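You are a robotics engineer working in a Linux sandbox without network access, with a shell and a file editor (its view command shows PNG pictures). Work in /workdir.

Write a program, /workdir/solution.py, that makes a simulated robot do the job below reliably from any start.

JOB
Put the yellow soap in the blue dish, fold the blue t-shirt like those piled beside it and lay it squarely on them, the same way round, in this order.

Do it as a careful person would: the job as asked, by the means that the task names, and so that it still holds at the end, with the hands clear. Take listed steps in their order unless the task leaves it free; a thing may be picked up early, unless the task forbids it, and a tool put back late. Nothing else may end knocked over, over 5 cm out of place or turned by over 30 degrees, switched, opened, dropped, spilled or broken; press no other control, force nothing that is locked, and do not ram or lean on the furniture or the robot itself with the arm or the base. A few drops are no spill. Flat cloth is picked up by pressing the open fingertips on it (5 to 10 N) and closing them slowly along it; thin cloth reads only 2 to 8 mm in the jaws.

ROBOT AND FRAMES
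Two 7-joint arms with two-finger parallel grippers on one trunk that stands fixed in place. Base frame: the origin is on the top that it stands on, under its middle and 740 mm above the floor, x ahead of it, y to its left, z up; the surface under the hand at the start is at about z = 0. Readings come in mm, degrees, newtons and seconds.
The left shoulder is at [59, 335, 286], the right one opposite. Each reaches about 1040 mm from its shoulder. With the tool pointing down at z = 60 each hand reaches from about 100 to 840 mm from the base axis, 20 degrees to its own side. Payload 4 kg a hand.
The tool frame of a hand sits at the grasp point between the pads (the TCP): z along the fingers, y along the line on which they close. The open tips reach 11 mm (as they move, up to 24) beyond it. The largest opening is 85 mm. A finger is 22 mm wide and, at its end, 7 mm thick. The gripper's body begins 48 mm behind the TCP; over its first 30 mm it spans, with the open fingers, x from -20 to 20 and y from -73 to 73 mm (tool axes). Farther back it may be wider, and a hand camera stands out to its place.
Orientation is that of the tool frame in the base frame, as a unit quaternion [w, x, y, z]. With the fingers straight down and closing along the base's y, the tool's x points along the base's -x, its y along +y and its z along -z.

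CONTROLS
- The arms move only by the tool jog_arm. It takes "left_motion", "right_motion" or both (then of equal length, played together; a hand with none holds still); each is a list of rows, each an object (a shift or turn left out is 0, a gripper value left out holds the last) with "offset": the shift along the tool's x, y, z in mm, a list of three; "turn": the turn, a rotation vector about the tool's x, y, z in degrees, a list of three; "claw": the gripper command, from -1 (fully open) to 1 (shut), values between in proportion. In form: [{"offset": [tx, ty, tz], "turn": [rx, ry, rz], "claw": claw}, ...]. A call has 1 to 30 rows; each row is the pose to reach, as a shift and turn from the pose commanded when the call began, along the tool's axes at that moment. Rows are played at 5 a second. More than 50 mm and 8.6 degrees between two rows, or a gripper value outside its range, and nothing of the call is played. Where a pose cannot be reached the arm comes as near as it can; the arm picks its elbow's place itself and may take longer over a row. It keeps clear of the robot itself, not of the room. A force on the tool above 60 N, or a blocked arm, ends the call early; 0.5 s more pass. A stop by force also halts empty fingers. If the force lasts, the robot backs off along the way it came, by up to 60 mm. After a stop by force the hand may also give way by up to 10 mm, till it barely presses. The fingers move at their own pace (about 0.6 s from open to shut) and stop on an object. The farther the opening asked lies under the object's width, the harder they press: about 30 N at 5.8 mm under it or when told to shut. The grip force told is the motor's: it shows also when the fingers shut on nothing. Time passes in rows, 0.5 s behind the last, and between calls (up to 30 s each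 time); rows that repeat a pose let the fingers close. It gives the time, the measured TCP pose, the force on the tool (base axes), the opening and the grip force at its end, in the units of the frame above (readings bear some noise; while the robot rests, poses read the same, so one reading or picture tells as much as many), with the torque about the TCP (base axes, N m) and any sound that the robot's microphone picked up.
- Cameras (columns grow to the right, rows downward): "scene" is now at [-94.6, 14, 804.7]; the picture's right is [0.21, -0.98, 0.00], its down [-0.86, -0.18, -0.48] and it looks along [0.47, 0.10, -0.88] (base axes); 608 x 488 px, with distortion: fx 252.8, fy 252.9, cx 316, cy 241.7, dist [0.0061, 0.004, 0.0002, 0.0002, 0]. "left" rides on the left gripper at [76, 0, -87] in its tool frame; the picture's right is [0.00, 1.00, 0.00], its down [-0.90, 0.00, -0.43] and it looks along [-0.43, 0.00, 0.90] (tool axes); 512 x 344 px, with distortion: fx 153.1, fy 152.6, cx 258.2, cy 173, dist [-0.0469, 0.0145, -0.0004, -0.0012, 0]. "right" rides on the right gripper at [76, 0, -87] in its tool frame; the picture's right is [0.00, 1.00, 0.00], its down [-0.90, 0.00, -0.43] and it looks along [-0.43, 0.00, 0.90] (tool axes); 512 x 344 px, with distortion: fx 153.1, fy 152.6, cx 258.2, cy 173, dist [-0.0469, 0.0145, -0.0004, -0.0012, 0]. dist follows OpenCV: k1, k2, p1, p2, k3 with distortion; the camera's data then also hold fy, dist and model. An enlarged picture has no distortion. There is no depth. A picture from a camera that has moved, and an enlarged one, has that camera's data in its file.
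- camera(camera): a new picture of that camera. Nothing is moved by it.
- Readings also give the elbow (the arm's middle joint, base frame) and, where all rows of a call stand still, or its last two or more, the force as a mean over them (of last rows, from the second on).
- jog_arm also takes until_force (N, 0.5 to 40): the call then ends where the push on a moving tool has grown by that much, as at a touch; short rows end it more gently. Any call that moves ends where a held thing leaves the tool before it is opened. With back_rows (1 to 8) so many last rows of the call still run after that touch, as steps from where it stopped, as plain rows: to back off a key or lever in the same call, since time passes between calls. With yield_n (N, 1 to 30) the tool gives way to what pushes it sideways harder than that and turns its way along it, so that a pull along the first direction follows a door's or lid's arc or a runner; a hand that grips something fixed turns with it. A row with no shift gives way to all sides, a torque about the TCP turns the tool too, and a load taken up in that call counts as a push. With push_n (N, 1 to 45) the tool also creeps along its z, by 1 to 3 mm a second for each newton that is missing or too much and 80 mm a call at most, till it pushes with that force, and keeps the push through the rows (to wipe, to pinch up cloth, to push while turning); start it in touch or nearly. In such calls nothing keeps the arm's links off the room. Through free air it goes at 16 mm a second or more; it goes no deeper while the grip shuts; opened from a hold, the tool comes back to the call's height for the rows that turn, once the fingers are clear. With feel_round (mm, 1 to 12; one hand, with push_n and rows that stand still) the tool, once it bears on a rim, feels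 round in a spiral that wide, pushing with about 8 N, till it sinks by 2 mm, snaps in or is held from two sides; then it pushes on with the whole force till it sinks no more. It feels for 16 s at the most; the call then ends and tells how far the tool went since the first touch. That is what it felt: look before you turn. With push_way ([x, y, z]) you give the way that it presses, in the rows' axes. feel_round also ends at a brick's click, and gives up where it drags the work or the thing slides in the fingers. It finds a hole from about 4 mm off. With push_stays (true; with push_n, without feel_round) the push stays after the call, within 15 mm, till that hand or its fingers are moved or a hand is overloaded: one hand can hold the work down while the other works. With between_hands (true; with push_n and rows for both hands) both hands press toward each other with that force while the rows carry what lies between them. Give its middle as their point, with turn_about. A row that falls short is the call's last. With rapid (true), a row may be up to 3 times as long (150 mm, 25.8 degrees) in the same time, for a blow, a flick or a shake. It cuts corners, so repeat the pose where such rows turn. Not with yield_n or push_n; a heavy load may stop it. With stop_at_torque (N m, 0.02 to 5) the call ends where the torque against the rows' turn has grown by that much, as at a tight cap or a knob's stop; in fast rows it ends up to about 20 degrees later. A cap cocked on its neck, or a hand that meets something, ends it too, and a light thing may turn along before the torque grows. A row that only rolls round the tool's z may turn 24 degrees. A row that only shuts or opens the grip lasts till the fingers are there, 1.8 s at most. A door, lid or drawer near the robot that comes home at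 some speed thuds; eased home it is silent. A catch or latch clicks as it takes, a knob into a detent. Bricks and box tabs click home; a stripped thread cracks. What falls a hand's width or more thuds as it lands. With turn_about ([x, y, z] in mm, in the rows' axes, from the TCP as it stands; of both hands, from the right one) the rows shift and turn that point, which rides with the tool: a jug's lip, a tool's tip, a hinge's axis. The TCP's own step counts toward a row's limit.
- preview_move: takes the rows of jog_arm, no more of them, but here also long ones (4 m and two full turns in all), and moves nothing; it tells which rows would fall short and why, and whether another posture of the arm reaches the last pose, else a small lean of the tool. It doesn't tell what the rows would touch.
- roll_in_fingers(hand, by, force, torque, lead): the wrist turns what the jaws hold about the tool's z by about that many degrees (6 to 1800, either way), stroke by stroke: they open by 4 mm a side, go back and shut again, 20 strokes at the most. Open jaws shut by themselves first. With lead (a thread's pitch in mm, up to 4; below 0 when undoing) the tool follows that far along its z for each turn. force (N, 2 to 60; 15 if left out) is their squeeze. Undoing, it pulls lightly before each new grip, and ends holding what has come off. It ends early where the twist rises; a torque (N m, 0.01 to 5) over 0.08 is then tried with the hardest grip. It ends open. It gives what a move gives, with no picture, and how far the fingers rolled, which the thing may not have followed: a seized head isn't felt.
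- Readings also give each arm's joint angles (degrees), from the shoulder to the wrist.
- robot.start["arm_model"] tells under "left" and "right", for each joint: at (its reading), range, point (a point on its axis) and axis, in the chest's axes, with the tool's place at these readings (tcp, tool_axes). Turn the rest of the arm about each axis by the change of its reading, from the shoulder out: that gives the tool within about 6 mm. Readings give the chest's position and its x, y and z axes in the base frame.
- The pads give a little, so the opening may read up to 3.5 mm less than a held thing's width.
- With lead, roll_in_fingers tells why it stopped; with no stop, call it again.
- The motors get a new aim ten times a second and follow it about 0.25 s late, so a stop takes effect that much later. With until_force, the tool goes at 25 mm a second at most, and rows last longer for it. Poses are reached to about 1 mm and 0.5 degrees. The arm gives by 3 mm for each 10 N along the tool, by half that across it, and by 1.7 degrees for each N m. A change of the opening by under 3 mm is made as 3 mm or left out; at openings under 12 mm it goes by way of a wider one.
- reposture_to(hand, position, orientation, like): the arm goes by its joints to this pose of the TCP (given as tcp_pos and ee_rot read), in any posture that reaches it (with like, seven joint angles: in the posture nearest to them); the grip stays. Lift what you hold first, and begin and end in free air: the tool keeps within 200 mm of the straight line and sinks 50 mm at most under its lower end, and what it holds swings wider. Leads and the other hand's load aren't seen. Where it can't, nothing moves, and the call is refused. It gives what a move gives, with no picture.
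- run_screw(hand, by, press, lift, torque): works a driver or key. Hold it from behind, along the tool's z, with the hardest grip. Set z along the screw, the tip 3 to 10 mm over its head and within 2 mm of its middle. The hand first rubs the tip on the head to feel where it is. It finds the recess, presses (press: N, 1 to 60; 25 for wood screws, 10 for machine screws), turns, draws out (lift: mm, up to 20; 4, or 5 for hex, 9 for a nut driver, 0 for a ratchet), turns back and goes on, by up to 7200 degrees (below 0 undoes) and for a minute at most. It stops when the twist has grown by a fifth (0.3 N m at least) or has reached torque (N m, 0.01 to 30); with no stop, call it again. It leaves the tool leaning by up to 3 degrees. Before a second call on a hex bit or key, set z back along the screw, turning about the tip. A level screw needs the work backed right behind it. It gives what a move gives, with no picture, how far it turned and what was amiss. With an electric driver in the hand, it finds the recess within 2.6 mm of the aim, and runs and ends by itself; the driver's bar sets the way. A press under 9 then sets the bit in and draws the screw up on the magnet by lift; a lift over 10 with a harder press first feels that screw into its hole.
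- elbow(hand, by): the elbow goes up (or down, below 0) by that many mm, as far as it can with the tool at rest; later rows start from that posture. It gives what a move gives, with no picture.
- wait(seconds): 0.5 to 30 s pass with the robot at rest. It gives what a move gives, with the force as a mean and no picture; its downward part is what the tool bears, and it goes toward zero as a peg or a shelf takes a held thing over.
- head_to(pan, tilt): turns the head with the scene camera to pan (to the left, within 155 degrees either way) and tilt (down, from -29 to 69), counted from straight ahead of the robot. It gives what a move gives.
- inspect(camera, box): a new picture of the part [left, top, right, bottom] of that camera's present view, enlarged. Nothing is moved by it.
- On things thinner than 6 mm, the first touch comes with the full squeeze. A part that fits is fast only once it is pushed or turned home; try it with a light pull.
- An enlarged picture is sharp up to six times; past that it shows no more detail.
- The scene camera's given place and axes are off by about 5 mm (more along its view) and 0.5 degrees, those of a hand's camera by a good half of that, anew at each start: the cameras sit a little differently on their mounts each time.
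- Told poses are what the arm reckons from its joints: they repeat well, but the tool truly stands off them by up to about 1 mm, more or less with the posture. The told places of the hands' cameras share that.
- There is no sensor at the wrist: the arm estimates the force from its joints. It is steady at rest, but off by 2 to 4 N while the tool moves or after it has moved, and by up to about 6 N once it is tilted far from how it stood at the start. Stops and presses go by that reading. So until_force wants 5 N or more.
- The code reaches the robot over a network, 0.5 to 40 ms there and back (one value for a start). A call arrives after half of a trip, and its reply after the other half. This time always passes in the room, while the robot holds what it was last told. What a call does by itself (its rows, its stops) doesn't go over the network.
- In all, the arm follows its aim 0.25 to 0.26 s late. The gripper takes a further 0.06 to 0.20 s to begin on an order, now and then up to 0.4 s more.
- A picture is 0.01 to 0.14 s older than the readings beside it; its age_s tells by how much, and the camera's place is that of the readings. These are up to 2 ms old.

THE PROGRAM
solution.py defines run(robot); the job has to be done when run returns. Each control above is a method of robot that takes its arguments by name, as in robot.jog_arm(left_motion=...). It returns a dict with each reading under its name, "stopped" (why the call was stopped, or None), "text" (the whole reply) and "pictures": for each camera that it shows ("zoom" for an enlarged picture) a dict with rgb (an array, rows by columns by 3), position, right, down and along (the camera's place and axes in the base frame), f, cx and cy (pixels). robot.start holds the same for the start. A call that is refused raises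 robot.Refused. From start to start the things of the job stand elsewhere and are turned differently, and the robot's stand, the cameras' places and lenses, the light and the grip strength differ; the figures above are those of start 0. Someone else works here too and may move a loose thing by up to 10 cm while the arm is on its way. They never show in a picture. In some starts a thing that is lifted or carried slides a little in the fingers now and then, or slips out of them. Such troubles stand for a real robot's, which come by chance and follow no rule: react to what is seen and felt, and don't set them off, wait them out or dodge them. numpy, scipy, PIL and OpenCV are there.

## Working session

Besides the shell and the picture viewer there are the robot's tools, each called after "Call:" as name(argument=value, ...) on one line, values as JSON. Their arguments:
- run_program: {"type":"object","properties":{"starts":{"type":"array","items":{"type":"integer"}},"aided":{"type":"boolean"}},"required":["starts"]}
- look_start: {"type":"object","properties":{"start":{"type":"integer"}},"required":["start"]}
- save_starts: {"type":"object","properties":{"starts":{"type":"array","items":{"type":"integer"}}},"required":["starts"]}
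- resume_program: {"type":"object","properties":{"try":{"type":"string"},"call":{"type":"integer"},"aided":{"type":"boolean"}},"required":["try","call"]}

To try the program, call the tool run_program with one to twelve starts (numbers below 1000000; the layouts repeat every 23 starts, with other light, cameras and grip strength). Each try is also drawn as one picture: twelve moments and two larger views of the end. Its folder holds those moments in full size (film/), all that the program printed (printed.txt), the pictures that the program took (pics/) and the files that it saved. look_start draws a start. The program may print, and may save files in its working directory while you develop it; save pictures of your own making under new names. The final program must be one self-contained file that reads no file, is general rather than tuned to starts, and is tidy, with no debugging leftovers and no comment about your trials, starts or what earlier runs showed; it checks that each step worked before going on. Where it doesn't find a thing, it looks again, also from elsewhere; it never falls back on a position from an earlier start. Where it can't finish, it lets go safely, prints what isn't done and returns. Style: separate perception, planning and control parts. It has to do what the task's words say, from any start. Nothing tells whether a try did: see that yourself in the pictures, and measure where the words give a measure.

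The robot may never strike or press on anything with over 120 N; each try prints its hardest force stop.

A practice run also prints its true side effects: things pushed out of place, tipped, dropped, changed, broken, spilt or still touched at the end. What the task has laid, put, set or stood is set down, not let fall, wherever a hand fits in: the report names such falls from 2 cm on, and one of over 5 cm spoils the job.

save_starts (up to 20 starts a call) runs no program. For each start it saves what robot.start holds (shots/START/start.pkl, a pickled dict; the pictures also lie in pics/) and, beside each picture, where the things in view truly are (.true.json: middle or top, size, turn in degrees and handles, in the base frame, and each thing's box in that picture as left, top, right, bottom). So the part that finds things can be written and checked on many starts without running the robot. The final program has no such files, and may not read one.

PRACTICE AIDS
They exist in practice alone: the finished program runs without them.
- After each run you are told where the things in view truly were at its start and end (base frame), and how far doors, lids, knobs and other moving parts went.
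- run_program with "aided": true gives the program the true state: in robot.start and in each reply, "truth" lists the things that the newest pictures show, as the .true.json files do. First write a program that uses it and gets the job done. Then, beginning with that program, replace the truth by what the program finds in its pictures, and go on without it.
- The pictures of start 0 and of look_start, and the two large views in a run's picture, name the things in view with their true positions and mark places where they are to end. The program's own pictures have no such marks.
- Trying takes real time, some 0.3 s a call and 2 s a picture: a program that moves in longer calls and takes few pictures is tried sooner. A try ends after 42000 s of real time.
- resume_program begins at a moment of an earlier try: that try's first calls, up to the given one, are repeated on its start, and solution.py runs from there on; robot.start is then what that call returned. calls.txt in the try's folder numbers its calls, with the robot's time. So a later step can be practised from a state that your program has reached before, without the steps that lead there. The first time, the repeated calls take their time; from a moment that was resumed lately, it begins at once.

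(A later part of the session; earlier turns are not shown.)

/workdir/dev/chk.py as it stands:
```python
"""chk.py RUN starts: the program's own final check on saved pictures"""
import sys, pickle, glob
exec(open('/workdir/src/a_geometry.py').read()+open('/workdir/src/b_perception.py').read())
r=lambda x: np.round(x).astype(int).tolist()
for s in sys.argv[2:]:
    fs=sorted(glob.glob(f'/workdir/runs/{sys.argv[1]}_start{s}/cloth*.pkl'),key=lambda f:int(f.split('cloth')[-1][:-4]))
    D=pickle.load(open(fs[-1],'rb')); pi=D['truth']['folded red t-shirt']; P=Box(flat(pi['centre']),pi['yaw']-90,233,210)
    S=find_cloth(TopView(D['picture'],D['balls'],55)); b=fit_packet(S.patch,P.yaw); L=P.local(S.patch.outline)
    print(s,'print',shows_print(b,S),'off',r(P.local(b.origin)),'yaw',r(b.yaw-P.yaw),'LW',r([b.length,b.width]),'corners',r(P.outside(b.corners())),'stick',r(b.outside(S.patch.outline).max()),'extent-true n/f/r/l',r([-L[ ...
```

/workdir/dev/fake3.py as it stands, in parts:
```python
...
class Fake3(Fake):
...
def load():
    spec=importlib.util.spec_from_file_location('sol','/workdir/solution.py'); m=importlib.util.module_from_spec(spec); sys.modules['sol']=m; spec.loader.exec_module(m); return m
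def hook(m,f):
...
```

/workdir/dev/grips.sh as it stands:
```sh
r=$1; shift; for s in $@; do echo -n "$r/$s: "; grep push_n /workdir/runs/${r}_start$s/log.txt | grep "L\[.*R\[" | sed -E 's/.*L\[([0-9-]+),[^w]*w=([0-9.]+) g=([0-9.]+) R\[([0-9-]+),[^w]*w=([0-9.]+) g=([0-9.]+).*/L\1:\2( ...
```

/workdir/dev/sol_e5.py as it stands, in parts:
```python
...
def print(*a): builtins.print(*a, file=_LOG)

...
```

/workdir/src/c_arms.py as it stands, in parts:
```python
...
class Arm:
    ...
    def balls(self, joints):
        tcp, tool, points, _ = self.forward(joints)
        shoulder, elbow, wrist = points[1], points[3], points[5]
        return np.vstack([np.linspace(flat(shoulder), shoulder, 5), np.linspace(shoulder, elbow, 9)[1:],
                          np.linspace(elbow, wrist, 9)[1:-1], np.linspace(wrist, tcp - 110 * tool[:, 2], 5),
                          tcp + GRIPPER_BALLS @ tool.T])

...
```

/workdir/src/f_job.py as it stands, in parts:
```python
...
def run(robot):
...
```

Call:
run_program(starts=[4,5,7,10,12,13,14,15,16,17,18,19], aided=true)

```text
start 4: the program ran to its end; ended at 286 s after 103 calls; force stops 0; side effects: none; picture: runs/017_start4/film.png
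truly, at the start (base frame, mm): yellow soap middle [401.0, 341.0, 15.0], turned 95.0 degrees; stain soap dish top [495.0, 570.0, 4.0], turned 90.0 degrees; blue t-shirt middle [301.0, 69.0, 2.0], its own corners (two of the hem, then the upper outer ends) [[547.0, 270.0, 2.0], [573.0, -94.0, 3.0], [194.0, -213.0, 3.0], [155.0, 334.0, 3.0]], the middle of its top edge [78.0, 54.0, 2.0], 100% lying open; blue dish middle [495.0, 570.0, 11.0], turned 90.0 degrees; folded red t-shirt middle [231.0, 537.0, 31.0], turned 82.0 degrees; folded white t-shirt middle [234.0, 552.0, 10.0], turned 79.0 degrees
truly, at the end (base frame, mm): yellow soap middle [501.0, 567.0, 19.0], turned -179.0 degrees; stain soap dish top [498.0, 570.0, 4.0], turned 90.0 degrees; blue t-shirt middle [246.0, 536.0, 55.0], its own corners (two of the hem, then the upper outer ends) [[124.0, 485.0, 49.0], [173.0, 623.0, 44.0], [190.0, 535.0, 56.0], [209.0, 557.0, 47.0]], the middle of its top edge [120.0, 551.0, 43.0], 30% lying open; folded red t-shirt middle [231.0, 537.0, 31.0], turned 82.0 degrees; blue dish middle [498.0, 570.0, 11.0], turned 90.0 degrees; folded white t-shirt middle [234.0, 552.0, 10.0], turned 79.0 degrees

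start 5: the program ran to its end; ended at 289 s after 105 calls; force stops 0; side effects: none; picture: runs/017_start5/film.png
truly, at the start (base frame, mm): yellow soap middle [496.0, 413.0, 15.0], turned 75.0 degrees; stain soap dish top [495.0, 570.0, 4.0], turned 90.0 degrees; blue t-shirt middle [301.0, 69.0, 2.0], its own corners (two of the hem, then the upper outer ends) [[547.0, 270.0, 2.0], [573.0, -94.0, 3.0], [194.0, -213.0, 3.0], [155.0, 334.0, 3.0]], the middle of its top edge [78.0, 54.0, 2.0], 100% lying open; folded red t-shirt middle [248.0, 542.0, 31.0], turned 122.0 degrees; blue dish middle [495.0, 570.0, 11.0], turned 90.0 degrees; folded white t-shirt middle [246.0, 550.0, 10.0], turned 119.0 degrees
truly, at the end (base frame, mm): yellow soap middle [496.0, 569.0, 19.0], turned 180.0 degrees; stain soap dish top [495.0, 570.0, 4.0], turned 90.0 degrees; blue t-shirt middle [262.0, 551.0, 56.0], its own corners (two of the hem, then the upper outer ends) [[226.0, 413.0, 51.0], [147.0, 564.0, 46.0], [229.0, 487.0, 64.0], [205.0, 555.0, 52.0]], the middle of its top edge [152.0, 477.0, 43.0], 29% lying open; folded red t-shirt middle [248.0, 542.0, 31.0], turned 122.0 degrees; blue dish middle [495.0, 570.0, 11.0], turned 90.0 degrees; folded white t-shirt middle [246.0, 550.0, 10.0], turned 119.0 degrees

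start 7: the program ran to its end; ended at 290 s after 106 calls; force stops 0; side effects: none; picture: runs/017_start7/film.png
truly, at the start (base frame, mm): yellow soap middle [417.0, 294.0, 15.0], turned 83.0 degrees; stain soap dish top [495.0, 470.0, 4.0], turned 90.0 degrees; blue t-shirt middle [301.0, -31.0, 2.0], its own corners (two of the hem, then the upper outer ends) [[547.0, 169.0, 2.0], [573.0, -194.0, 3.0], [193.0, -313.0, 3.0], [155.0, 234.0, 3.0]], the middle of its top edge [78.0, -46.0, 2.0], 100% lying open; blue dish middle [495.0, 470.0, 11.0], turned 90.0 degrees; folded red t-shirt middle [263.0, 469.0, 31.0], turned 83.0 degrees; folded white t-shirt middle [266.0, 483.0, 10.0], turned 81.0 degrees
truly, at the end (base frame, mm): yellow soap middle [494.0, 469.0, 19.0], turned -180.0 degrees; stain soap dish top [495.0, 470.0, 4.0], turned 90.0 degrees; blue t-shirt middle [275.0, 474.0, 54.0], its own corners (two of the hem, then the upper outer ends) [[176.0, 393.0, 43.0], [196.0, 546.0, 45.0], [218.0, 439.0, 49.0], [215.0, 496.0, 66.0]], the middle of its top edge [148.0, 506.0, 43.0], 30% lying open; folded red t-shirt middle [263.0, 469.0, 31.0], turned 83.0 degrees; blue dish middle [495.0, 470.0, 11.0], turned 90.0 degrees; folded white t-shirt middle [266.0, 483.0, 10.0], turned 81.0 degrees

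start 10: the program ran to its end; ended at 290 s after 102 calls; force stops 0; side effects: none; picture: runs/017_start10/film.png
truly, at the start (base frame, mm): yellow soap middle [436.0, 415.0, 15.0], turned 83.0 degrees; stain soap dish top [495.0, 570.0, 4.0], turned 90.0 degrees; blue t-shirt middle [301.0, 69.0, 2.0], its own corners (two of the hem, then the upper outer ends) [[547.0, 270.0, 2.0], [573.0, -94.0, 3.0], [194.0, -213.0, 3.0], [155.0, 334.0, 3.0]], the middle of its top edge [78.0, 54.0, 2.0], 100% lying open; blue dish middle [495.0, 570.0, 11.0], turned 90.0 degrees; folded red t-shirt middle [210.0, 531.0, 31.0], turned 91.0 degrees; folded white t-shirt middle [212.0, 539.0, 10.0], turned 88.0 degrees
truly, at the end (base frame, mm): yellow soap middle [502.0, 568.0, 19.0], turned -179.0 degrees; stain soap dish top [499.0, 570.0, 4.0], turned 90.0 degrees; blue t-shirt middle [224.0, 538.0, 57.0], its own corners (two of the hem, then the upper outer ends) [[150.0, 413.0, 31.0], [144.0, 612.0, 45.0], [165.0, 527.0, 53.0], [172.0, 546.0, 46.0]], the middle of its top edge [84.0, 549.0, 39.0], 32% lying open; blue dish middle [499.0, 570.0, 11.0], turned 90.0 degrees; folded red t-shirt middle [210.0, 531.0, 31.0], turned 91.0 degrees; folded white t-shirt middle [212.0, 539.0, 10.0], turned 88.0 degrees
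Not done: laying the t-shirt squarely on the pile (a part of it sticks out).

start 12: the program ran to its end; ended at 289 s after 104 calls; force stops 0; side effects: none; picture: runs/017_start12/film.png
truly, at the start (base frame, mm): yellow soap middle [507.0, 430.0, 15.0], turned 118.0 degrees; stain soap dish top [495.0, 570.0, 4.0], turned 90.0 degrees; blue t-shirt middle [301.0, 69.0, 2.0], its own corners (two of the hem, then the upper outer ends) [[547.0, 269.0, 2.0], [573.0, -94.0, 3.0], [193.0, -213.0, 3.0], [155.0, 334.0, 3.0]], the middle of its top edge [78.0, 54.0, 2.0], 100% lying open; blue dish middle [495.0, 570.0, 11.0], turned 90.0 degrees; folded red t-shirt middle [243.0, 542.0, 31.0], turned 67.0 degrees; folded white t-shirt middle [248.0, 545.0, 10.0], turned 65.0 degrees
truly, at the end (base frame, mm): yellow soap middle [492.0, 571.0, 19.0], turned 180.0 degrees; stain soap dish top [493.0, 570.0, 4.0], turned 90.0 degrees; blue t-shirt middle [245.0, 537.0, 56.0], its own corners (two of the hem, then the upper outer ends) [[121.0, 531.0, 54.0], [211.0, 658.0, 52.0], [184.0, 534.0, 60.0], [218.0, 571.0, 46.0]], the middle of its top edge [132.0, 598.0, 40.0], 29% lying open; folded red t-shirt middle [243.0, 542.0, 31.0], turned 67.0 degrees; blue dish middle [493.0, 570.0, 11.0], turned 90.0 degrees; folded white t-shirt middle [248.0, 545.0, 10.0], turned 65.0 degrees

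start 13: the program ran to its end; ended at 293 s after 104 calls; force stops 0; side effects: none; picture: runs/017_start13/film.png
truly, at the start (base frame, mm): yellow soap middle [497.0, 340.0, 15.0], turned 123.0 degrees; stain soap dish top [495.0, 570.0, 4.0], turned 90.0 degrees; blue t-shirt middle [301.0, 69.0, 2.0], its own corners (two of the hem, then the upper outer ends) [[547.0, 270.0, 2.0], [573.0, -94.0, 3.0], [194.0, -213.0, 3.0], [155.0, 334.0, 3.0]], the middle of its top edge [78.0, 54.0, 2.0], 100% lying open; blue dish middle [495.0, 570.0, 11.0], turned 90.0 degrees; folded red t-shirt middle [252.0, 561.0, 31.0], turned 60.0 degrees; folded white t-shirt middle [258.0, 563.0, 10.0], turned 57.0 degrees
truly, at the end (base frame, mm): yellow soap middle [489.0, 571.0, 19.0], turned 180.0 degrees; stain soap dish top [492.0, 570.0, 4.0], turned 90.0 degrees; blue t-shirt middle [255.0, 556.0, 52.0], its own corners (two of the hem, then the upper outer ends) [[102.0, 515.0, 25.0], [198.0, 667.0, 47.0], [200.0, 552.0, 53.0], [226.0, 607.0, 47.0]], the middle of its top edge [161.0, 639.0, 43.0], 31% lying open; folded red t-shirt middle [252.0, 561.0, 31.0], turned 60.0 degrees; blue dish middle [492.0, 570.0, 11.0], turned 90.0 degrees; folded white t-shirt middle [258.0, 563.0, 10.0], turned 57.0 degrees

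start 14: the program ran to its end; ended at 285 s after 99 calls; force stops 0; side effects: none; picture: runs/017_start14/film.png
truly, at the start (base frame, mm): yellow soap middle [470.0, 434.0, 15.0], turned 75.0 degrees; stain soap dish top [495.0, 570.0, 4.0], turned 90.0 degrees; blue t-shirt middle [301.0, 69.0, 2.0], its own corners (two of the hem, then the upper outer ends) [[547.0, 269.0, 2.0], [573.0, -94.0, 3.0], [193.0, -213.0, 3.0], [155.0, 334.0, 3.0]], the middle of its top edge [78.0, 54.0, 2.0], 100% lying open; blue dish middle [495.0, 570.0, 11.0], turned 90.0 degrees; folded red t-shirt middle [220.0, 522.0, 31.0], turned 105.0 degrees; folded white t-shirt middle [217.0, 524.0, 10.0], turned 102.0 degrees
truly, at the end (base frame, mm): yellow soap middle [490.0, 571.0, 19.0], turned 180.0 degrees; stain soap dish top [493.0, 570.0, 4.0], turned 90.0 degrees; blue t-shirt middle [158.0, 506.0, 71.0], its own corners (two of the hem, then the upper outer ends) [[174.0, 465.0, 43.0], [168.0, 592.0, 43.0], [139.0, 490.0, 52.0], [189.0, 546.0, 49.0]], the middle of its top edge [161.0, 510.0, 43.0], 16% lying open; folded red t-shirt middle [220.0, 522.0, 31.0], turned 105.0 degrees; blue dish middle [493.0, 570.0, 11.0], turned 90.0 degrees; folded white t-shirt middle [217.0, 524.0, 10.0], turned 102.0 degrees
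Not done: laying the t-shirt squarely on the pile (stopped in row 13 (left hand): the arm was blocked (upper arm on something outside); the commanded pose is now the measured one).

start 15: the program ran to its end; ended at 292 s after 103 calls; force stops 0; side effects: none; picture: runs/017_start15/film.png
truly, at the start (base frame, mm): yellow soap middle [362.0, 315.0, 15.0], turned 124.0 degrees; stain soap dish top [495.0, 570.0, 4.0], turned 90.0 degrees; blue t-shirt middle [301.0, 69.0, 2.0], its own corners (two of the hem, then the upper outer ends) [[547.0, 269.0, 2.0], [573.0, -94.0, 3.0], [193.0, -213.0, 3.0], [155.0, 334.0, 3.0]], the middle of its top edge [78.0, 54.0, 2.0], 100% lying open; blue dish middle [495.0, 570.0, 11.0], turned 90.0 degrees; folded red t-shirt middle [268.0, 560.0, 31.0], turned 70.0 degrees; folded white t-shirt middle [272.0, 565.0, 10.0], turned 67.0 degrees
truly, at the end (base frame, mm): yellow soap middle [489.0, 572.0, 19.0], turned 180.0 degrees; stain soap dish top [492.0, 570.0, 4.0], turned 90.0 degrees; blue t-shirt middle [276.0, 550.0, 56.0], its own corners (two of the hem, then the upper outer ends) [[152.0, 521.0, 47.0], [198.0, 646.0, 46.0], [213.0, 522.0, 61.0], [254.0, 596.0, 50.0]], the middle of its top edge [163.0, 609.0, 43.0], 27% lying open; folded red t-shirt middle [268.0, 560.0, 31.0], turned 70.0 degrees; blue dish middle [492.0, 570.0, 11.0], turned 90.0 degrees; folded white t-shirt middle [272.0, 565.0, 10.0], turned 67.0 degrees

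start 16: the program ran to its end; ended at 294 s after 104 calls; force stops 0; side effects: none; picture: runs/017_start16/film.png
truly, at the start (base frame, mm): yellow soap middle [478.0, 393.0, 15.0], turned 86.0 degrees; stain soap dish top [495.0, 570.0, 4.0], turned 90.0 degrees; blue t-shirt middle [301.0, 69.0, 2.0], its own corners (two of the hem, then the upper outer ends) [[547.0, 269.0, 2.0], [573.0, -94.0, 3.0], [193.0, -213.0, 3.0], [155.0, 334.0, 3.0]], the middle of its top edge [78.0, 54.0, 2.0], 100% lying open; blue dish middle [495.0, 570.0, 11.0], turned 90.0 degrees; folded red t-shirt middle [227.0, 518.0, 31.0], turned 84.0 degrees; folded white t-shirt middle [230.0, 531.0, 10.0], turned 81.0 degrees
truly, at the end (base frame, mm): yellow soap middle [487.0, 569.0, 19.0], turned 179.0 degrees; stain soap dish top [491.0, 570.0, 4.0], turned 89.0 degrees; blue t-shirt middle [232.0, 509.0, 56.0], its own corners (two of the hem, then the upper outer ends) [[114.0, 451.0, 45.0], [149.0, 574.0, 51.0], [177.0, 481.0, 61.0], [184.0, 556.0, 58.0]], the middle of its top edge [106.0, 525.0, 39.0], 28% lying open; folded red t-shirt middle [227.0, 518.0, 31.0], turned 84.0 degrees; blue dish middle [491.0, 570.0, 11.0], turned 89.0 degrees; folded white t-shirt middle [230.0, 531.0, 10.0], turned 81.0 degrees

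start 17: the program ran to its end; ended at 310 s after 111 calls; force stops 0; side effects: none; picture: runs/017_start17/film.png
truly, at the start (base frame, mm): yellow soap middle [522.0, 422.0, 15.0], turned 103.0 degrees; stain soap dish top [495.0, 570.0, 4.0], turned 90.0 degrees; blue t-shirt middle [301.0, 69.0, 2.0], its own corners (two of the hem, then the upper outer ends) [[547.0, 269.0, 2.0], [573.0, -94.0, 3.0], [193.0, -213.0, 3.0], [155.0, 334.0, 3.0]], the middle of its top edge [78.0, 54.0, 2.0], 100% lying open; blue dish middle [495.0, 570.0, 11.0], turned 90.0 degrees; folded red t-shirt middle [247.0, 552.0, 31.0], turned 113.0 degrees; folded white t-shirt middle [244.0, 558.0, 10.0], turned 111.0 degrees
truly, at the end (base frame, mm): yellow soap middle [496.0, 570.0, 19.0], turned -180.0 degrees; stain soap dish top [496.0, 570.0, 4.0], turned 90.0 degrees; blue t-shirt middle [267.0, 562.0, 54.0], its own corners (two of the hem, then the upper outer ends) [[182.0, 458.0, 48.0], [152.0, 589.0, 48.0], [255.0, 505.0, 54.0], [209.0, 594.0, 57.0]], the middle of its top edge [153.0, 499.0, 43.0], 28% lying open; folded red t-shirt middle [247.0, 552.0, 31.0], turned 113.0 degrees; blue dish middle [496.0, 570.0, 11.0], turned 90.0 degrees; folded white t-shirt middle [244.0, 558.0, 10.0], turned 111.0 degrees

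start 18: the program ran to its end; ended at 303 s after 116 calls; force stops 0; side effects: none; picture: runs/017_start18/film.png
truly, at the start (base frame, mm): yellow soap middle [520.0, 395.0, 15.0], turned 102.0 degrees; stain soap dish top [495.0, 570.0, 4.0], turned 90.0 degrees; blue t-shirt middle [301.0, 69.0, 2.0], its own corners (two of the hem, then the upper outer ends) [[547.0, 270.0, 2.0], [573.0, -94.0, 3.0], [194.0, -213.0, 3.0], [155.0, 334.0, 3.0]], the middle of its top edge [78.0, 54.0, 2.0], 100% lying open; blue dish middle [495.0, 570.0, 11.0], turned 90.0 degrees; folded red t-shirt middle [238.0, 541.0, 31.0], turned 101.0 degrees; folded white t-shirt middle [235.0, 543.0, 10.0], turned 99.0 degrees
truly, at the end (base frame, mm): yellow soap middle [493.0, 571.0, 19.0], turned -180.0 degrees; stain soap dish top [495.0, 570.0, 4.0], turned 90.0 degrees; blue t-shirt middle [248.0, 540.0, 56.0], its own corners (two of the hem, then the upper outer ends) [[150.0, 426.0, 46.0], [129.0, 593.0, 50.0], [206.0, 504.0, 65.0], [204.0, 545.0, 46.0]], the middle of its top edge [125.0, 529.0, 43.0], 29% lying open; folded red t-shirt middle [238.0, 541.0, 31.0], turned 101.0 degrees; blue dish middle [495.0, 570.0, 11.0], turned 90.0 degrees; folded white t-shirt middle [235.0, 543.0, 10.0], turned 99.0 degrees

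start 19: the program ran to its end; ended at 281 s after 100 calls; force stops 0; side effects: none; picture: runs/017_start19/film.png
truly, at the start (base frame, mm): yellow soap middle [530.0, 360.0, 15.0], turned 65.0 degrees; stain soap dish top [495.0, 570.0, 4.0], turned 90.0 degrees; blue t-shirt middle [301.0, 69.0, 2.0], its own corners (two of the hem, then the upper outer ends) [[547.0, 270.0, 2.0], [573.0, -94.0, 3.0], [194.0, -213.0, 3.0], [155.0, 334.0, 3.0]], the middle of its top edge [78.0, 54.0, 2.0], 100% lying open; blue dish middle [495.0, 570.0, 11.0], turned 90.0 degrees; folded red t-shirt middle [248.0, 544.0, 31.0], turned 105.0 degrees; folded white t-shirt middle [246.0, 546.0, 10.0], turned 103.0 degrees
truly, at the end (base frame, mm): yellow soap middle [492.0, 569.0, 19.0], turned -180.0 degrees; stain soap dish top [493.0, 570.0, 4.0], turned 90.0 degrees; blue t-shirt middle [160.0, 522.0, 68.0], its own corners (two of the hem, then the upper outer ends) [[182.0, 471.0, 43.0], [181.0, 586.0, 52.0], [165.0, 504.0, 45.0], [188.0, 538.0, 42.0]], the middle of its top edge [174.0, 510.0, 43.0], 15% lying open; folded red t-shirt middle [248.0, 544.0, 31.0], turned 105.0 degrees; blue dish middle [493.0, 570.0, 11.0], turned 90.0 degrees; folded white t-shirt middle [246.0, 546.0, 10.0], turned 103.0 degrees
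Not done: laying the t-shirt squarely on the pile (stopped in row 12 (left hand): the arm was blocked (upper arm on something outside); the commanded pose is now the measured one).
```

```bash
cd /workdir; python dev/chk.py 017 4 5 7 10 12 13 14 15 16 17 18 19; sh dev/grips.sh 017 4 5 7 10 12 13 14 15 16 17 18 19; python dev/cl.py 017 4 380 170 -1 4 5 7 10 12 13 15 16 17 18; for s in 14 19; do tail -16 runs/017_start$s/log.txt | cut -c1-260; done
```

```text
4 print True off [12, 3] yaw -1 LW [239, 229] corners [17, 12, 3, 16] stick 10 extent-true n/f/r/l [-5, 13, 7, 16] fill 0.89
5 print True off [8, 1] yaw 0 LW [245, 218] corners [14, 13, 3, 5] stick 11 extent-true n/f/r/l [4, 11, 6, 5] fill 0.89
7 print True off [7, 6] yaw -2 LW [248, 226] corners [19, 10, 5, 19] stick 9 extent-true n/f/r/l [5, 13, 6, 17] fill 0.88
10 print True off [7, 12] yaw -5 LW [254, 236] corners [27, 11, 13, 34] stick 20 extent-true n/f/r/l [5, 15, 16, 29] fill 0.86
12 print True off [-3, -3] yaw -3 LW [250, 228] corners [12, 19, 17, 13] stick 11 extent-true n/f/r/l [17, 6, 13, 18] fill 0.86
13 print True off [0, -4] yaw -6 LW [233, 228] corners [10, 24, 11, 15] stick 14 extent-true n/f/r/l [3, 4, 19, 11] fill 0.86
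14 print False off [103, -467] yaw -19 LW [211, 190] corners [308, 487, 417, 238] stick 11 extent-true n/f/r/l [-104, 101, 482, -455] fill 0.88
15 print True off [2, -6] yaw -4 LW [232, 208] corners [8, 12, 4, 0] stick 10 extent-true n/f/r/l [0, 0, 6, -2] fill 0.88
16 print True off [0, -17] yaw 1 LW [241, 220] corners [2, 21, 24, 5] stick 7 extent-true n/f/r/l [4, 2, 25, -8] fill 0.88
17 print True off [14, 7] yaw 2 LW [243, 213] corners [15, 23, -1, 4] stick 10 extent-true n/f/r/l [-3, 14, -2, 12] fill 0.86
18 print True off [3, -2] yaw -2 LW [239, 224] corners [10, 13, 5, 9] stick 8 extent-true n/f/r/l [2, 2, 9, 7] fill 0.91
19 print False off [81, -483] yaw -19 LW [214, 186] corners [326, 502, 431, 255] stick 13 extent-true n/f/r/l [-77, 85, 496, -471] fill 0.9
017/4: L223:3.1(4.8) R557:4.1(9.1) | L540:5.1(8.0) R198:3.7(6.2) | L532:4.1(26.7) R540:3.7(27.5) | L362:8.2(26.1) R355:7.5(14.2) | 
017/5: L221:4.8(4.2) R549:3.6(21.4) | L533:5.2(3.3) R199:4.0(20.9) | L529:8.4(11.8) R533:8.0(7.8) | L344:7.2(16.2) R337:8.8(9.6) | 
017/7: L539:2.7(5.0) R186:3.0(3.8) | L229:4.2(4.7) R562:4.9(4.1) | L533:4.2(27.8) R542:5.3(6.2) | L366:7.2(25.0) R358:8.4(14.0) | 
017/10: L226:4.0(4.4) R556:5.2(7.8) | L543:4.8(9.8) R206:4.0(7.2) | L536:6.1(8.9) R541:5.2(8.2) | L373:8.4(16.5) R355:7.6(13.9) | 
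017/12: L217:4.9(4.6) R548:4.9(4.6) | L534:4.3(8.4) R190:2.3(38.0) | L525:7.2(12.8) R534:6.1(12.1) | L338:8.7(11.8) R331:6.7(13.1) | 
017/13: L223:3.2(9.2) R555:3.6(37.6) | L546:3.6(38.0) R208:4.0(5.9) | L536:3.2(37.9) R540:6.8(17.2) | L355:8.8(23.4) R349:7.6(14.2) | 
017/14: L222:2.8(26.8) R556:4.7(5.9) | L537:5.6(5.4) R194:4.3(5.9) | L529:4.3(26.4) R538:4.7(6.8) | L358:8.1(21.5) R352:7.8(23.0) | 
017/15: L225:4.5(6.8) R555:4.5(5.3) | L537:2.5(29.8) R196:2.5(29.9) | L529:4.8(29.9) R539:3.9(30.1) | L365:7.6(14.6) R358:8.1(15.2) | 
017/16: L224:2.4(43.4) R556:4.3(12.2) | L541:4.3(13.7) R204:3.6(12.6) | L533:4.3(43.0) R537:4.0(42.8) | L360:7.6(19.4) R351:6.8(20.3) | 
017/17: L220:5.3(9.4) R551:4.2(9.1) | L532:2.7(44.5) R189:3.0(44.6) | L527:6.5(14.7) R534:6.1(13.4) | L345:6.8(20.5) R336:6.5(18.8) | 
017/18: L220:4.3(6.2) R548:3.2(34.5) | L529:2.9(34.7) R190:3.2(3.7) | L520:6.8(10.4) R527:7.9(10.4) | L336:8.8(16.1) R327:7.6(16.8) | 
017/19: L228:2.5(21.3) R562:3.5(4.6) | L544:4.0(22.4) R200:2.5(21.6) | L537:4.0(21.5) R544:6.8(9.5) | L368:8.5(13.1) R360:8.5(19.5) | 
84 jog t=231.9 real=2494 R[329, 26, 136] F[0, 0, 0] w=54.2 g=0.1 
85 rep t=233.8 real=2498 R[328, 25, 134] F[-1, 1, 0] w=54.2 g=0.1 
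86 jog t=238.7 real=2508 L[319, 369, 207] F[0, 1, -2] w=53.9 g=0.1 
87 jog t=243.0 real=2518 L[332, 176, 132] F[0, 0, -3] w=54.2 g=0.0 
88 rep t=244.7 real=2524 L[334, 176, 132] F[0, -1, -1] w=54.2 g=0.0 
89 jog t=246.2 real=2543 L[332, 177, 31] F[-1, 1, 1] w=54.2 g=0.3 R[328, 27, 35] F[2, 2, -1] w=54.2 g=0.5 
90 jog t=250.2 real=2791 L[358, 174, 31] F[-2, -1, 9] w=8.1 g=21.5 R[352, 28, 32] F[-3, 2, 9] w=7.8 g=23.0 push_n 
91 jog t=255.3 real=3058 L[295, 428, 316] F[0, -1, -3] w=7.1 g=19.9 R[312, 276, 303] F[1, 2, 0] w=6.8 g=21.6 
92 jog t=259.1 real=3242 L[163, 576, 321] F[2, -2, -3] w=7.1 g=19.7 R[186, 429, 302] F[1, 3, 1] w=6.8 g=20.9 stopped in row 13 (left hand): the arm was blocked (upper arm on something outside); the commanded pose is now the measured one
93 jog t=264.0 real=3496 L[160, 578, 243] F[-1, 0, -2] w=7.1 g=19.7 R[186, 429, 220] F[0, 2, 0] w=6.8 g=21.2 until_force stopped in row 18 (left hand): the arm was blocked (upper arm on something outside); the commanded pose is now the measured one
94 jog t=266.2 real=3581 L[160, 579, 243] F[-1, 0, -2] w=60.1 g=0.0 R[186, 430, 220] F[0, 3, -1] w=60.1 g=0.0 
95 jog t=271.4 real=3620 R[499, 97, 223] F[-2, 2, 1] w=85.2 g=0.1 
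96 jog t=276.0 real=3634 R[391, -432, 234] F[1, 0, -1] w=85.2 g=0.1 
97 rep t=277.5 real=3638 R[391, -431, 233] F[2, -1, 0] w=85.2 g=0.0 
98 jog t=283.2 real=3655 L[392, 431, 233] F[0, 0, -3] w=85.2 g=0.1 
99 rep t=285.2 real=3661 L[392, 431, 233] F[1, -1, -1] w=85.2 g=0.0 
85 jog t=231.1 real=2607 R[336, 29, 134] F[2, -2, -1] w=54.5 g=0.0 
86 rep t=232.9 real=2612 R[336, 28, 135] F[0, 0, -1] w=54.5 g=0.0 
87 jog t=238.0 real=2627 L[346, 175, 132] F[0, 1, -3] w=54.0 g=0.2 
88 rep t=239.8 real=2633 L[344, 176, 131] F[1, -3, -3] w=54.0 g=0.0 
89 jog t=241.4 real=2665 L[343, 176, 31] F[1, 0, 0] w=54.0 g=0.3 R[335, 29, 34] F[0, 0, 0] w=54.5 g=0.0 
90 jog t=244.9 real=2883 L[368, 173, 31] F[-2, 1, 7] w=8.5 g=13.1 R[360, 31, 33] F[-3, -1, 8] w=8.5 g=19.5 push_n 
91 jog t=249.5 real=3110 L[305, 400, 318] F[0, -1, -2] w=7.2 g=10.6 R[318, 250, 310] F[0, 0, -2] w=8.0 g=19.0 
92 jog t=253.2 real=3291 L[164, 588, 327] F[0, 1, -1] w=7.2 g=9.9 R[190, 444, 312] F[1, -2, -2] w=7.5 g=18.1 stopped in row 12 (left hand): the arm was blocked (upper arm on something outside); the commanded pose is now the measured one
93 jog t=259.5 real=3623 L[164, 588, 184] F[1, 1, -1] w=7.2 g=10.7 R[191, 444, 169] F[0, 0, -1] w=7.5 g=18.4 until_force 
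94 jog t=262.4 real=3779 L[160, 592, 137] F[1, 0, -2] w=7.2 g=9.6 R[190, 444, 119] F[0, -1, -1] w=7.5 g=18.6 until_force stopped in row 12 (left hand): the arm was blocked (upper arm on something outside); the commanded pose is now the measured one
95 jog t=263.9 real=3834 L[159, 593, 137] F[1, 1, 0] w=60.0 g=0.0 R[190, 444, 119] F[0, -2, -2] w=60.0 g=0.1 
96 jog t=268.1 real=3867 R[504, 108, 162] F[-1, 0, -1] w=85.2 g=0.0 
97 jog t=272.0 real=3881 R[392, -431, 235] F[1, 0, 0] w=85.2 g=0.0 
98 rep t=273.4 real=3888 R[392, -431, 233] F[-2, 0, 0] w=85.2 g=0.0 
99 jog t=279.2 real=3907 L[393, 431, 234] F[0, 1, -2] w=84.8 g=0.2 
100 rep t=281.2 real=3914 L[391, 431, 233] F[1, 0, -2] w=85.2 g=0.1 
```

View /workdir/dev/m.png

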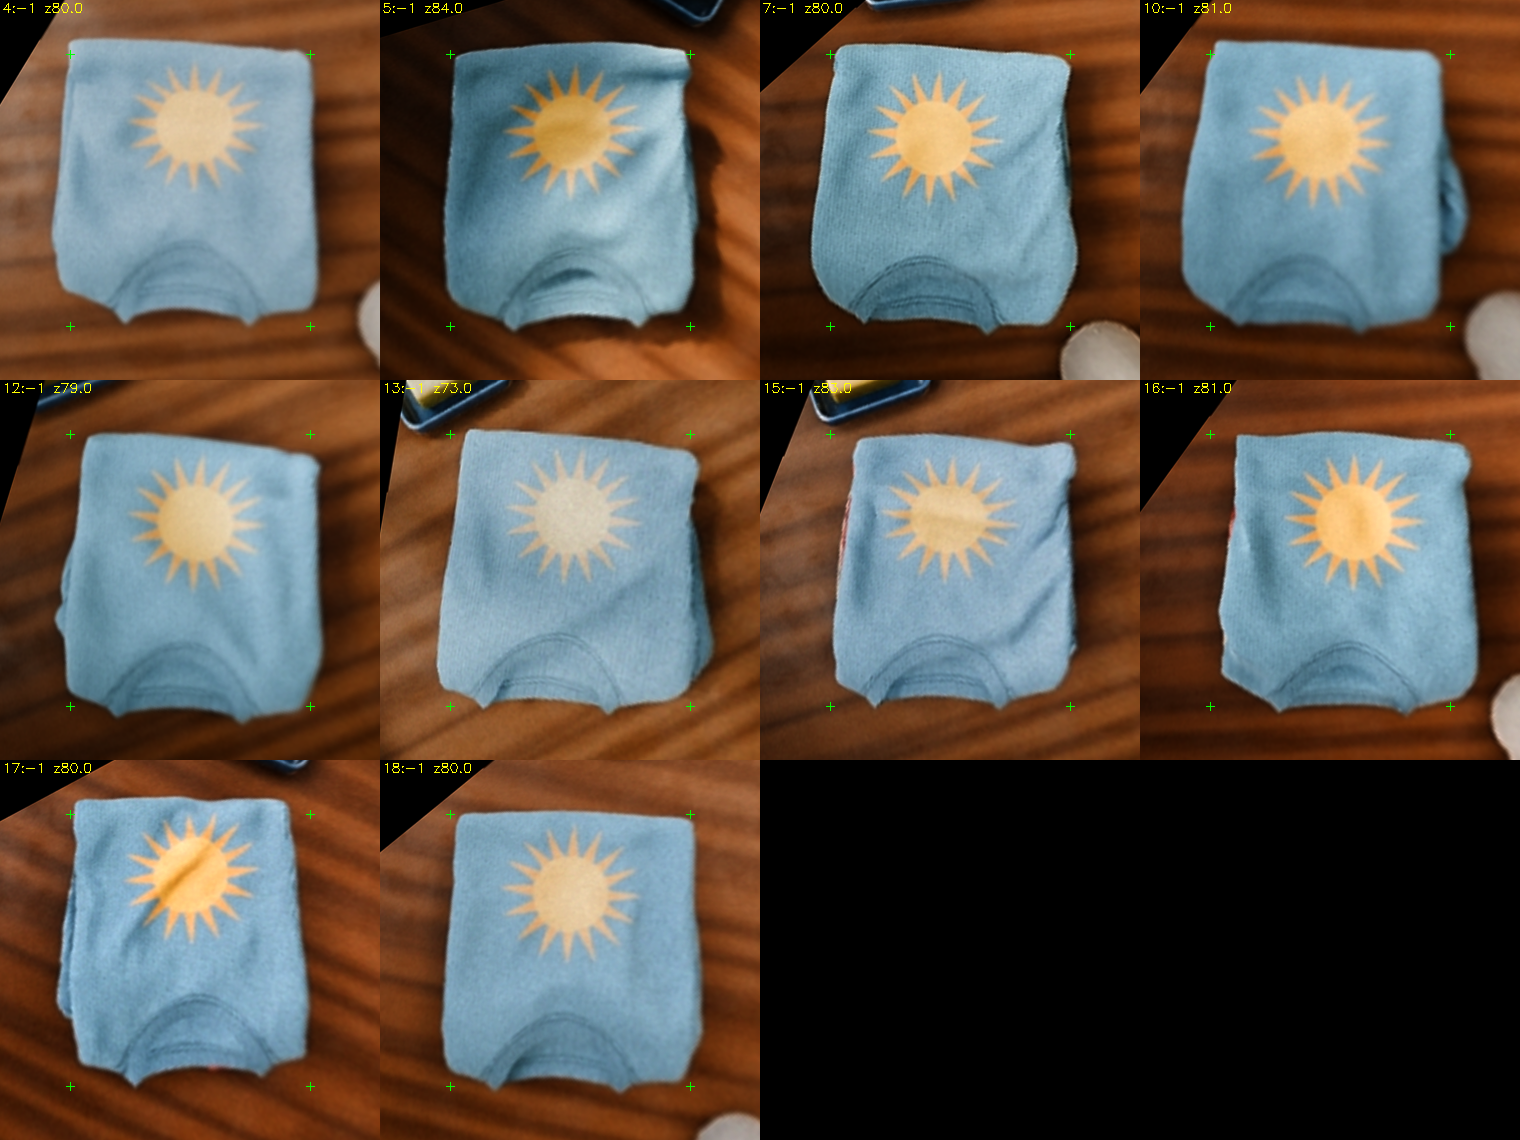

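```bash
cd /workdir; ls runs/017_start14 runs/017_start14/film; tail -14 runs/017_start14/calls.txt | cut -c1-400; grep SAMPLE runs/017_start*/log.txt | cut -c15-230
```

```text
runs/017_start14:
calls.txt
cloth1.pkl
cloth2.pkl
cloth3.pkl
cloth4.pkl
cloth5.pkl
film
film.png
log.txt
pics
printed.txt
solution.py

runs/017_start14/film:
00_0s.png
01_20s.png
02_38s.png
03_57s.png
04_76s.png
05_99s.png
06_113s.png
07_137s.png
08_170s.png
09_201s.png
10_239s.png
11_285s.png
86 238.7 s jog_arm
87 243.0 s jog_arm
88 244.7 s reposture_to
89 246.2 s jog_arm
90 250.2 s jog_arm
91 255.3 s jog_arm
92 259.1 s jog_arm
93 264.0 s jog_arm
94 266.2 s jog_arm
95 271.4 s jog_arm
96 276.0 s jog_arm
97 277.5 s reposture_to
98 283.2 s jog_arm
99 285.2 s reposture_to
10/log.txt:SAMPLE l00 256.1 tips [-120, 69, 286] [-121, -70, 285] neck [-142, -4, 57] own [-119, -88, 76] [-115, 68, 86] [-137, -26, 136] [-103, 12, 119]
10/log.txt:SAMPLE l01 260.0 tips [96, 70, 57] [94, -69, 63] neck [-128, 8, 39] own [-60, -127, 33] [-68, 72, 45] [-47, -14, 53] [-39, 7, 47]
12/log.txt:SAMPLE l00 257.8 tips [-124, 72, 299] [-126, -72, 294] neck [-145, -1, 71] own [-130, -60, 66] [-109, 80, 78] [-143, -45, 159] [-123, 22, 139]
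12/log.txt:SAMPLE l01 261.3 tips [102, 71, 59] [94, -70, 64] neck [-122, 6, 41] own [-104, -60, 55] [-74, 94, 52] [-47, -29, 61] [-33, 17, 46]
13/log.txt:SAMPLE l00 260.6 tips [-122, 73, 292] [-122, -73, 288] neck [-139, 13, 70] own [-115, -99, 65] [-118, 58, 78] [-135, -34, 154] [-118, 41, 139]
13/log.txt:SAMPLE l01 264.0 tips [99, 72, 58] [90, -72, 64] neck [-116, 21, 43] own [-101, -117, 24] [-99, 65, 48] [-39, -33, 53] [-44, 28, 47]
15/log.txt:SAMPLE l00 258.9 tips [-122, 65, 288] [-122, -64, 287] neck [-130, 1, 66] own [-113, -71, 76] [-108, 53, 68] [-137, -56, 159] [-118, 33, 153]
15/log.txt:SAMPLE l01 262.3 tips [98, 64, 59] [92, -63, 64] neck [-113, 7, 43] own [-91, -80, 48] [-94, 54, 46] [-34, -55, 61] [-24, 29, 50]
16/log.txt:SAMPLE l00 261.1 tips [-121, 71, 290] [-122, -69, 288] neck [-140, -11, 71] own [-113, -68, 65] [-113, 53, 80] [-139, -38, 152] [-121, 47, 148]
16/log.txt:SAMPLE l01 265.5 tips [96, 70, 58] [94, -69, 63] neck [-117, 2, 40] own [-102, -72, 46] [-81, 54, 53] [-42, -35, 61] [-43, 41, 59]
17/log.txt:SAMPLE l00 273.0 tips [-127, 63, 295] [-126, -61, 291] neck [-139, 1, 71] own [-111, -60, 64] [-115, 67, 79] [-133, -46, 171] [-124, 64, 164]
17/log.txt:SAMPLE l01 276.4 tips [100, 61, 58] [94, -62, 65] neck [-116, -9, 43] own [-97, -68, 48] [-75, 64, 46] [-18, -52, 55] [-20, 46, 57]
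18/log.txt:SAMPLE l00 268.1 tips [-126, 67, 293] [-125, -68, 291] neck [-138, 2, 71] own [-119, -88, 62] [-123, 64, 71] [-142, -38, 153] [-103, 14, 144]
18/log.txt:SAMPLE l01 272.0 tips [100, 69, 59] [95, -66, 64] neck [-111, 9, 43] own [-106, -97, 46] [-94, 71, 50] [-36, -30, 66] [-30, 9, 47]
4/log.txt:SAMPLE l00 253.7 tips [-122, 76, 292] [-122, -75, 287] neck [-125, -7, 71] own [-111, -62, 66] [-104, 70, 96] [-124, -36, 158] [-117, 19, 138]
4/log.txt:SAMPLE l01 257.5 tips [98, 76, 57] [93, -76, 63] neck [-114, -7, 43] own [-100, -71, 50] [-71, 73, 45] [-43, -12, 57] [-27, 13, 47]
5/log.txt:SAMPLE l00 255.8 tips [-124, 67, 288] [-122, -66, 286] neck [-133, 2, 57] own [-110, -90, 67] [-112, 64, 73] [-136, -34, 138] [-117, 44, 142]
5/log.txt:SAMPLE l01 259.2 tips [97, 66, 57] [93, -67, 64] neck [-118, -9, 43] own [-85, -101, 53] [-78, 69, 46] [-46, -39, 64] [-33, 32, 52]
7/log.txt:SAMPLE l00 256.8 tips [-126, 73, 295] [-124, -69, 290] neck [-139, 10, 68] own [-114, -81, 83] [-109, 70, 90] [-119, -37, 146] [-136, 20, 136]
7/log.txt:SAMPLE l01 261.4 tips [100, 72, 57] [95, -71, 62] neck [-119, 21, 43] own [-76, -88, 44] [-76, 67, 46] [-41, -37, 49] [-50, 21, 66]
```

View /workdir/runs/017_start14/film.png

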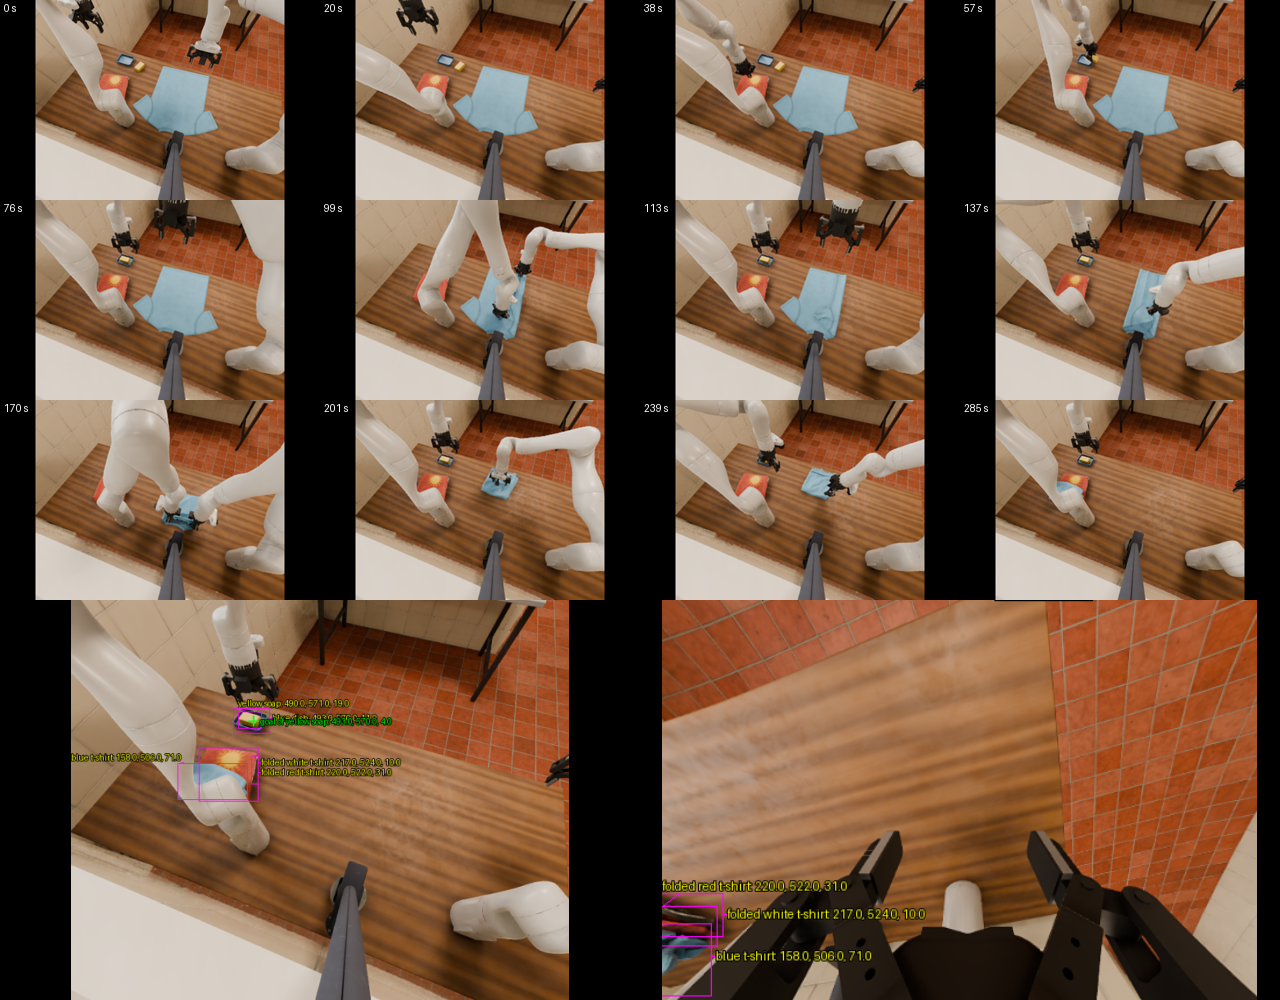

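```bash
cd /workdir; cat > dev/back.py <<'EOF'
"""back.py starts: how far back (x) the arms go in each planned move"""
import sys; sys.path.insert(0,'/workdir/dev')
from fake3 import *
for n in sys.argv[1:]:
    m=load(); f=Fake3(int(n),m); hook(m,f); o=m.choose_postures; out=[]
    def cp(arms,joints,paths,may_flip=True):
        b,r=o(arms,joints,paths,may_flip)
        d=[]
        for h,s in b.items():
            X=s.balls[...,0]-m.BALL_RADII; i,j=np.unravel_index(X.argmin(),X.shape)
            if X.min()<-30 or len(s.path)>25: d.append(f"{h[0]} back {X.min():.0f} ball {j}@{i} {np.round(s.balls[i,j]).astype(int).tolist()} room {s.room:.0f}")
        if d: out.append(f"[{len(s.path)}] {r:.0f} "+' '.join(d))
        return b,r
    m.choose_postures=cp; m.run(f); print(n,*out,sep=' | ')
EOF
cd /tmp/f; python /workdir/dev/back.py 4 5 7 10 12 13 14 15 16 17 18 19 2>&1 | grep -v "^Not"; cd /workdir; python - <<'EOF'
import json,numpy as np,cv2
for s in (14,):
    print(open(f'/workdir/shots/{s}/pics/000_scene.json').read()[:900])
EOF
```

```text
4 | [1] 65 l back -50 ball 12@0 [-4, 425, 691] room 65 | [1] 80 l back -156 ball 12@0 [-110, 477, 642] room 80 | [1] 80 l back -156 ball 12@0 [-110, 477, 642] room 80 | [28] 40 l back -18 ball 12@7 [28, 311, 705] room 53 r back 11 ball 0@2 [61, -335, 0] room 86 | [1] 80 l back -156 ball 12@0 [-110, 477, 642] room 80
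5 | [1] 65 l back -50 ball 12@0 [-4, 424, 691] room 65 | [1] 91 l back -141 ball 12@0 [-95, 493, 642] room 91 | [1] 91 l back -141 ball 12@0 [-95, 493, 642] room 91 | [28] 53 l back -40 ball 12@7 [6, 294, 702] room 53 r back 11 ball 0@2 [61, -335, 0] room 87
7 | [1] 65 l back -50 ball 12@0 [-4, 424, 691] room 65 | [1] 97 l back -127 ball 12@0 [-81, 507, 641] room 97 | [17] 23 l back -37 ball 12@16 [9, 237, 694] room 25 | [1] 97 l back -127 ball 12@0 [-81, 507, 641] room 97 | [30] 34 l back -18 ball 12@7 [28, 311, 705] room 53 r back 11 ball 0@2 [61, -335, 0] room 87 | [1] 96 l back -127 ball 12@0 [-81, 507, 641] room 96
10 | [1] 65 l back -50 ball 12@0 [-4, 425, 691] room 65 | [1] 65 l back -174 ball 12@0 [-128, 455, 641] room 65 | [1] 66 l back -174 ball 12@0 [-128, 456, 641] room 66 | [30] 34 l back -22 ball 12@7 [24, 307, 705] room 53 r back 11 ball 0@2 [61, -335, 0] room 87 | [1] 65 l back -174 ball 12@0 [-128, 455, 642] room 65
12 | [1] 65 l back -50 ball 12@0 [-4, 424, 691] room 65 | [1] 88 l back -145 ball 12@0 [-99, 489, 642] room 88 | [1] 88 l back -145 ball 12@0 [-99, 489, 642] room 88 | [28] 48 l back -176 ball 12@16 [-130, 544, 595] room 67 r back 11 ball 0@2 [61, -335, 0] room 65
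13 | [1] 66 l back -101 ball 12@0 [-55, 402, 685] room 66 | [30] 48 l back -146 ball 12@16 [-100, 557, 602] room 66 r back 11 ball 0@2 [61, -335, 0] room 64
14 | [1] 65 l back -50 ball 12@0 [-4, 425, 691] room 65 | [1] 71 l back -168 ball 12@0 [-122, 465, 641] room 71 | [1] 71 l back -167 ball 12@0 [-121, 465, 641] room 71 | [28] 33 l back -266 ball 12@16 [-220, 501, 550] room 42 r back 11 ball 0@2 [61, -335, 0] room 41 | [1] 71 l back -167 ball 12@0 [-121, 465, 641] room 71
15 | [1] 65 l back -50 ball 12@0 [-4, 424, 691] room 65 | [1] 79 l back -92 ball 12@0 [-46, 415, 684] room 79 | [1] 79 l back -92 ball 12@0 [-46, 415, 684] room 79 | [30] 54 l back -148 ball 12@16 [-102, 539, 613] room 54 r back 11 ball 0@2 [61, -335, 0] room 70
16 | [1] 65 l back -50 ball 12@0 [-4, 424, 691] room 65 | [1] 75 l back -162 ball 12@0 [-116, 471, 641] room 75 | [1] 75 l back -162 ball 12@0 [-116, 471, 641] room 75 | [28] 35 l back -18 ball 12@7 [28, 310, 705] room 53 r back 11 ball 0@2 [61, -335, 0] room 87 | [1] 75 l back -162 ball 12@0 [-116, 471, 642] room 75
17 | [1] 91 l back -140 ball 12@0 [-94, 494, 642] room 91 | [30] 37 l back -34 ball 12@7 [12, 298, 703] room 62 r back 11 ball 0@2 [61, -335, 0] room 50
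18 | [1] 65 l back -50 ball 12@0 [-4, 424, 691] room 65 | [1] 84 l back -150 ball 12@0 [-104, 484, 642] room 84 | [1] 84 l back -149 ball 12@0 [-103, 484, 642] room 84 | [30] 36 l back -28 ball 12@7 [18, 303, 704] room 53 r back 11 ball 0@2 [61, -335, 0] room 38 | [1] 84 l back -150 ball 12@0 [-104, 484, 642] room 84
19 | [1] 65 l back -50 ball 12@0 [-4, 425, 691] room 65 | [1] 91 l back -141 ball 12@0 [-95, 494, 642] room 91 | [1] 91 l back -141 ball 12@0 [-95, 494, 642] room 91 | [28] 34 l back -30 ball 12@7 [16, 301, 704] room 46 r back 11 ball 0@2 [61, -335, 0] room 48
{"position": [-100.0, 21.9, 802.1], "right": [0.3438, -0.9391, 0.0], "down": [-0.8416, -0.3081, -0.4436], "along": [0.4166, 0.1525, -0.8962], "f": 313.9, "cx": 316.0, "cy": 241.7, "fy": 313.9, "dist": [0.0061, 0.004, 0.0002, 0.0002, 0], "model": "radial", "age_s": 0.042}
```

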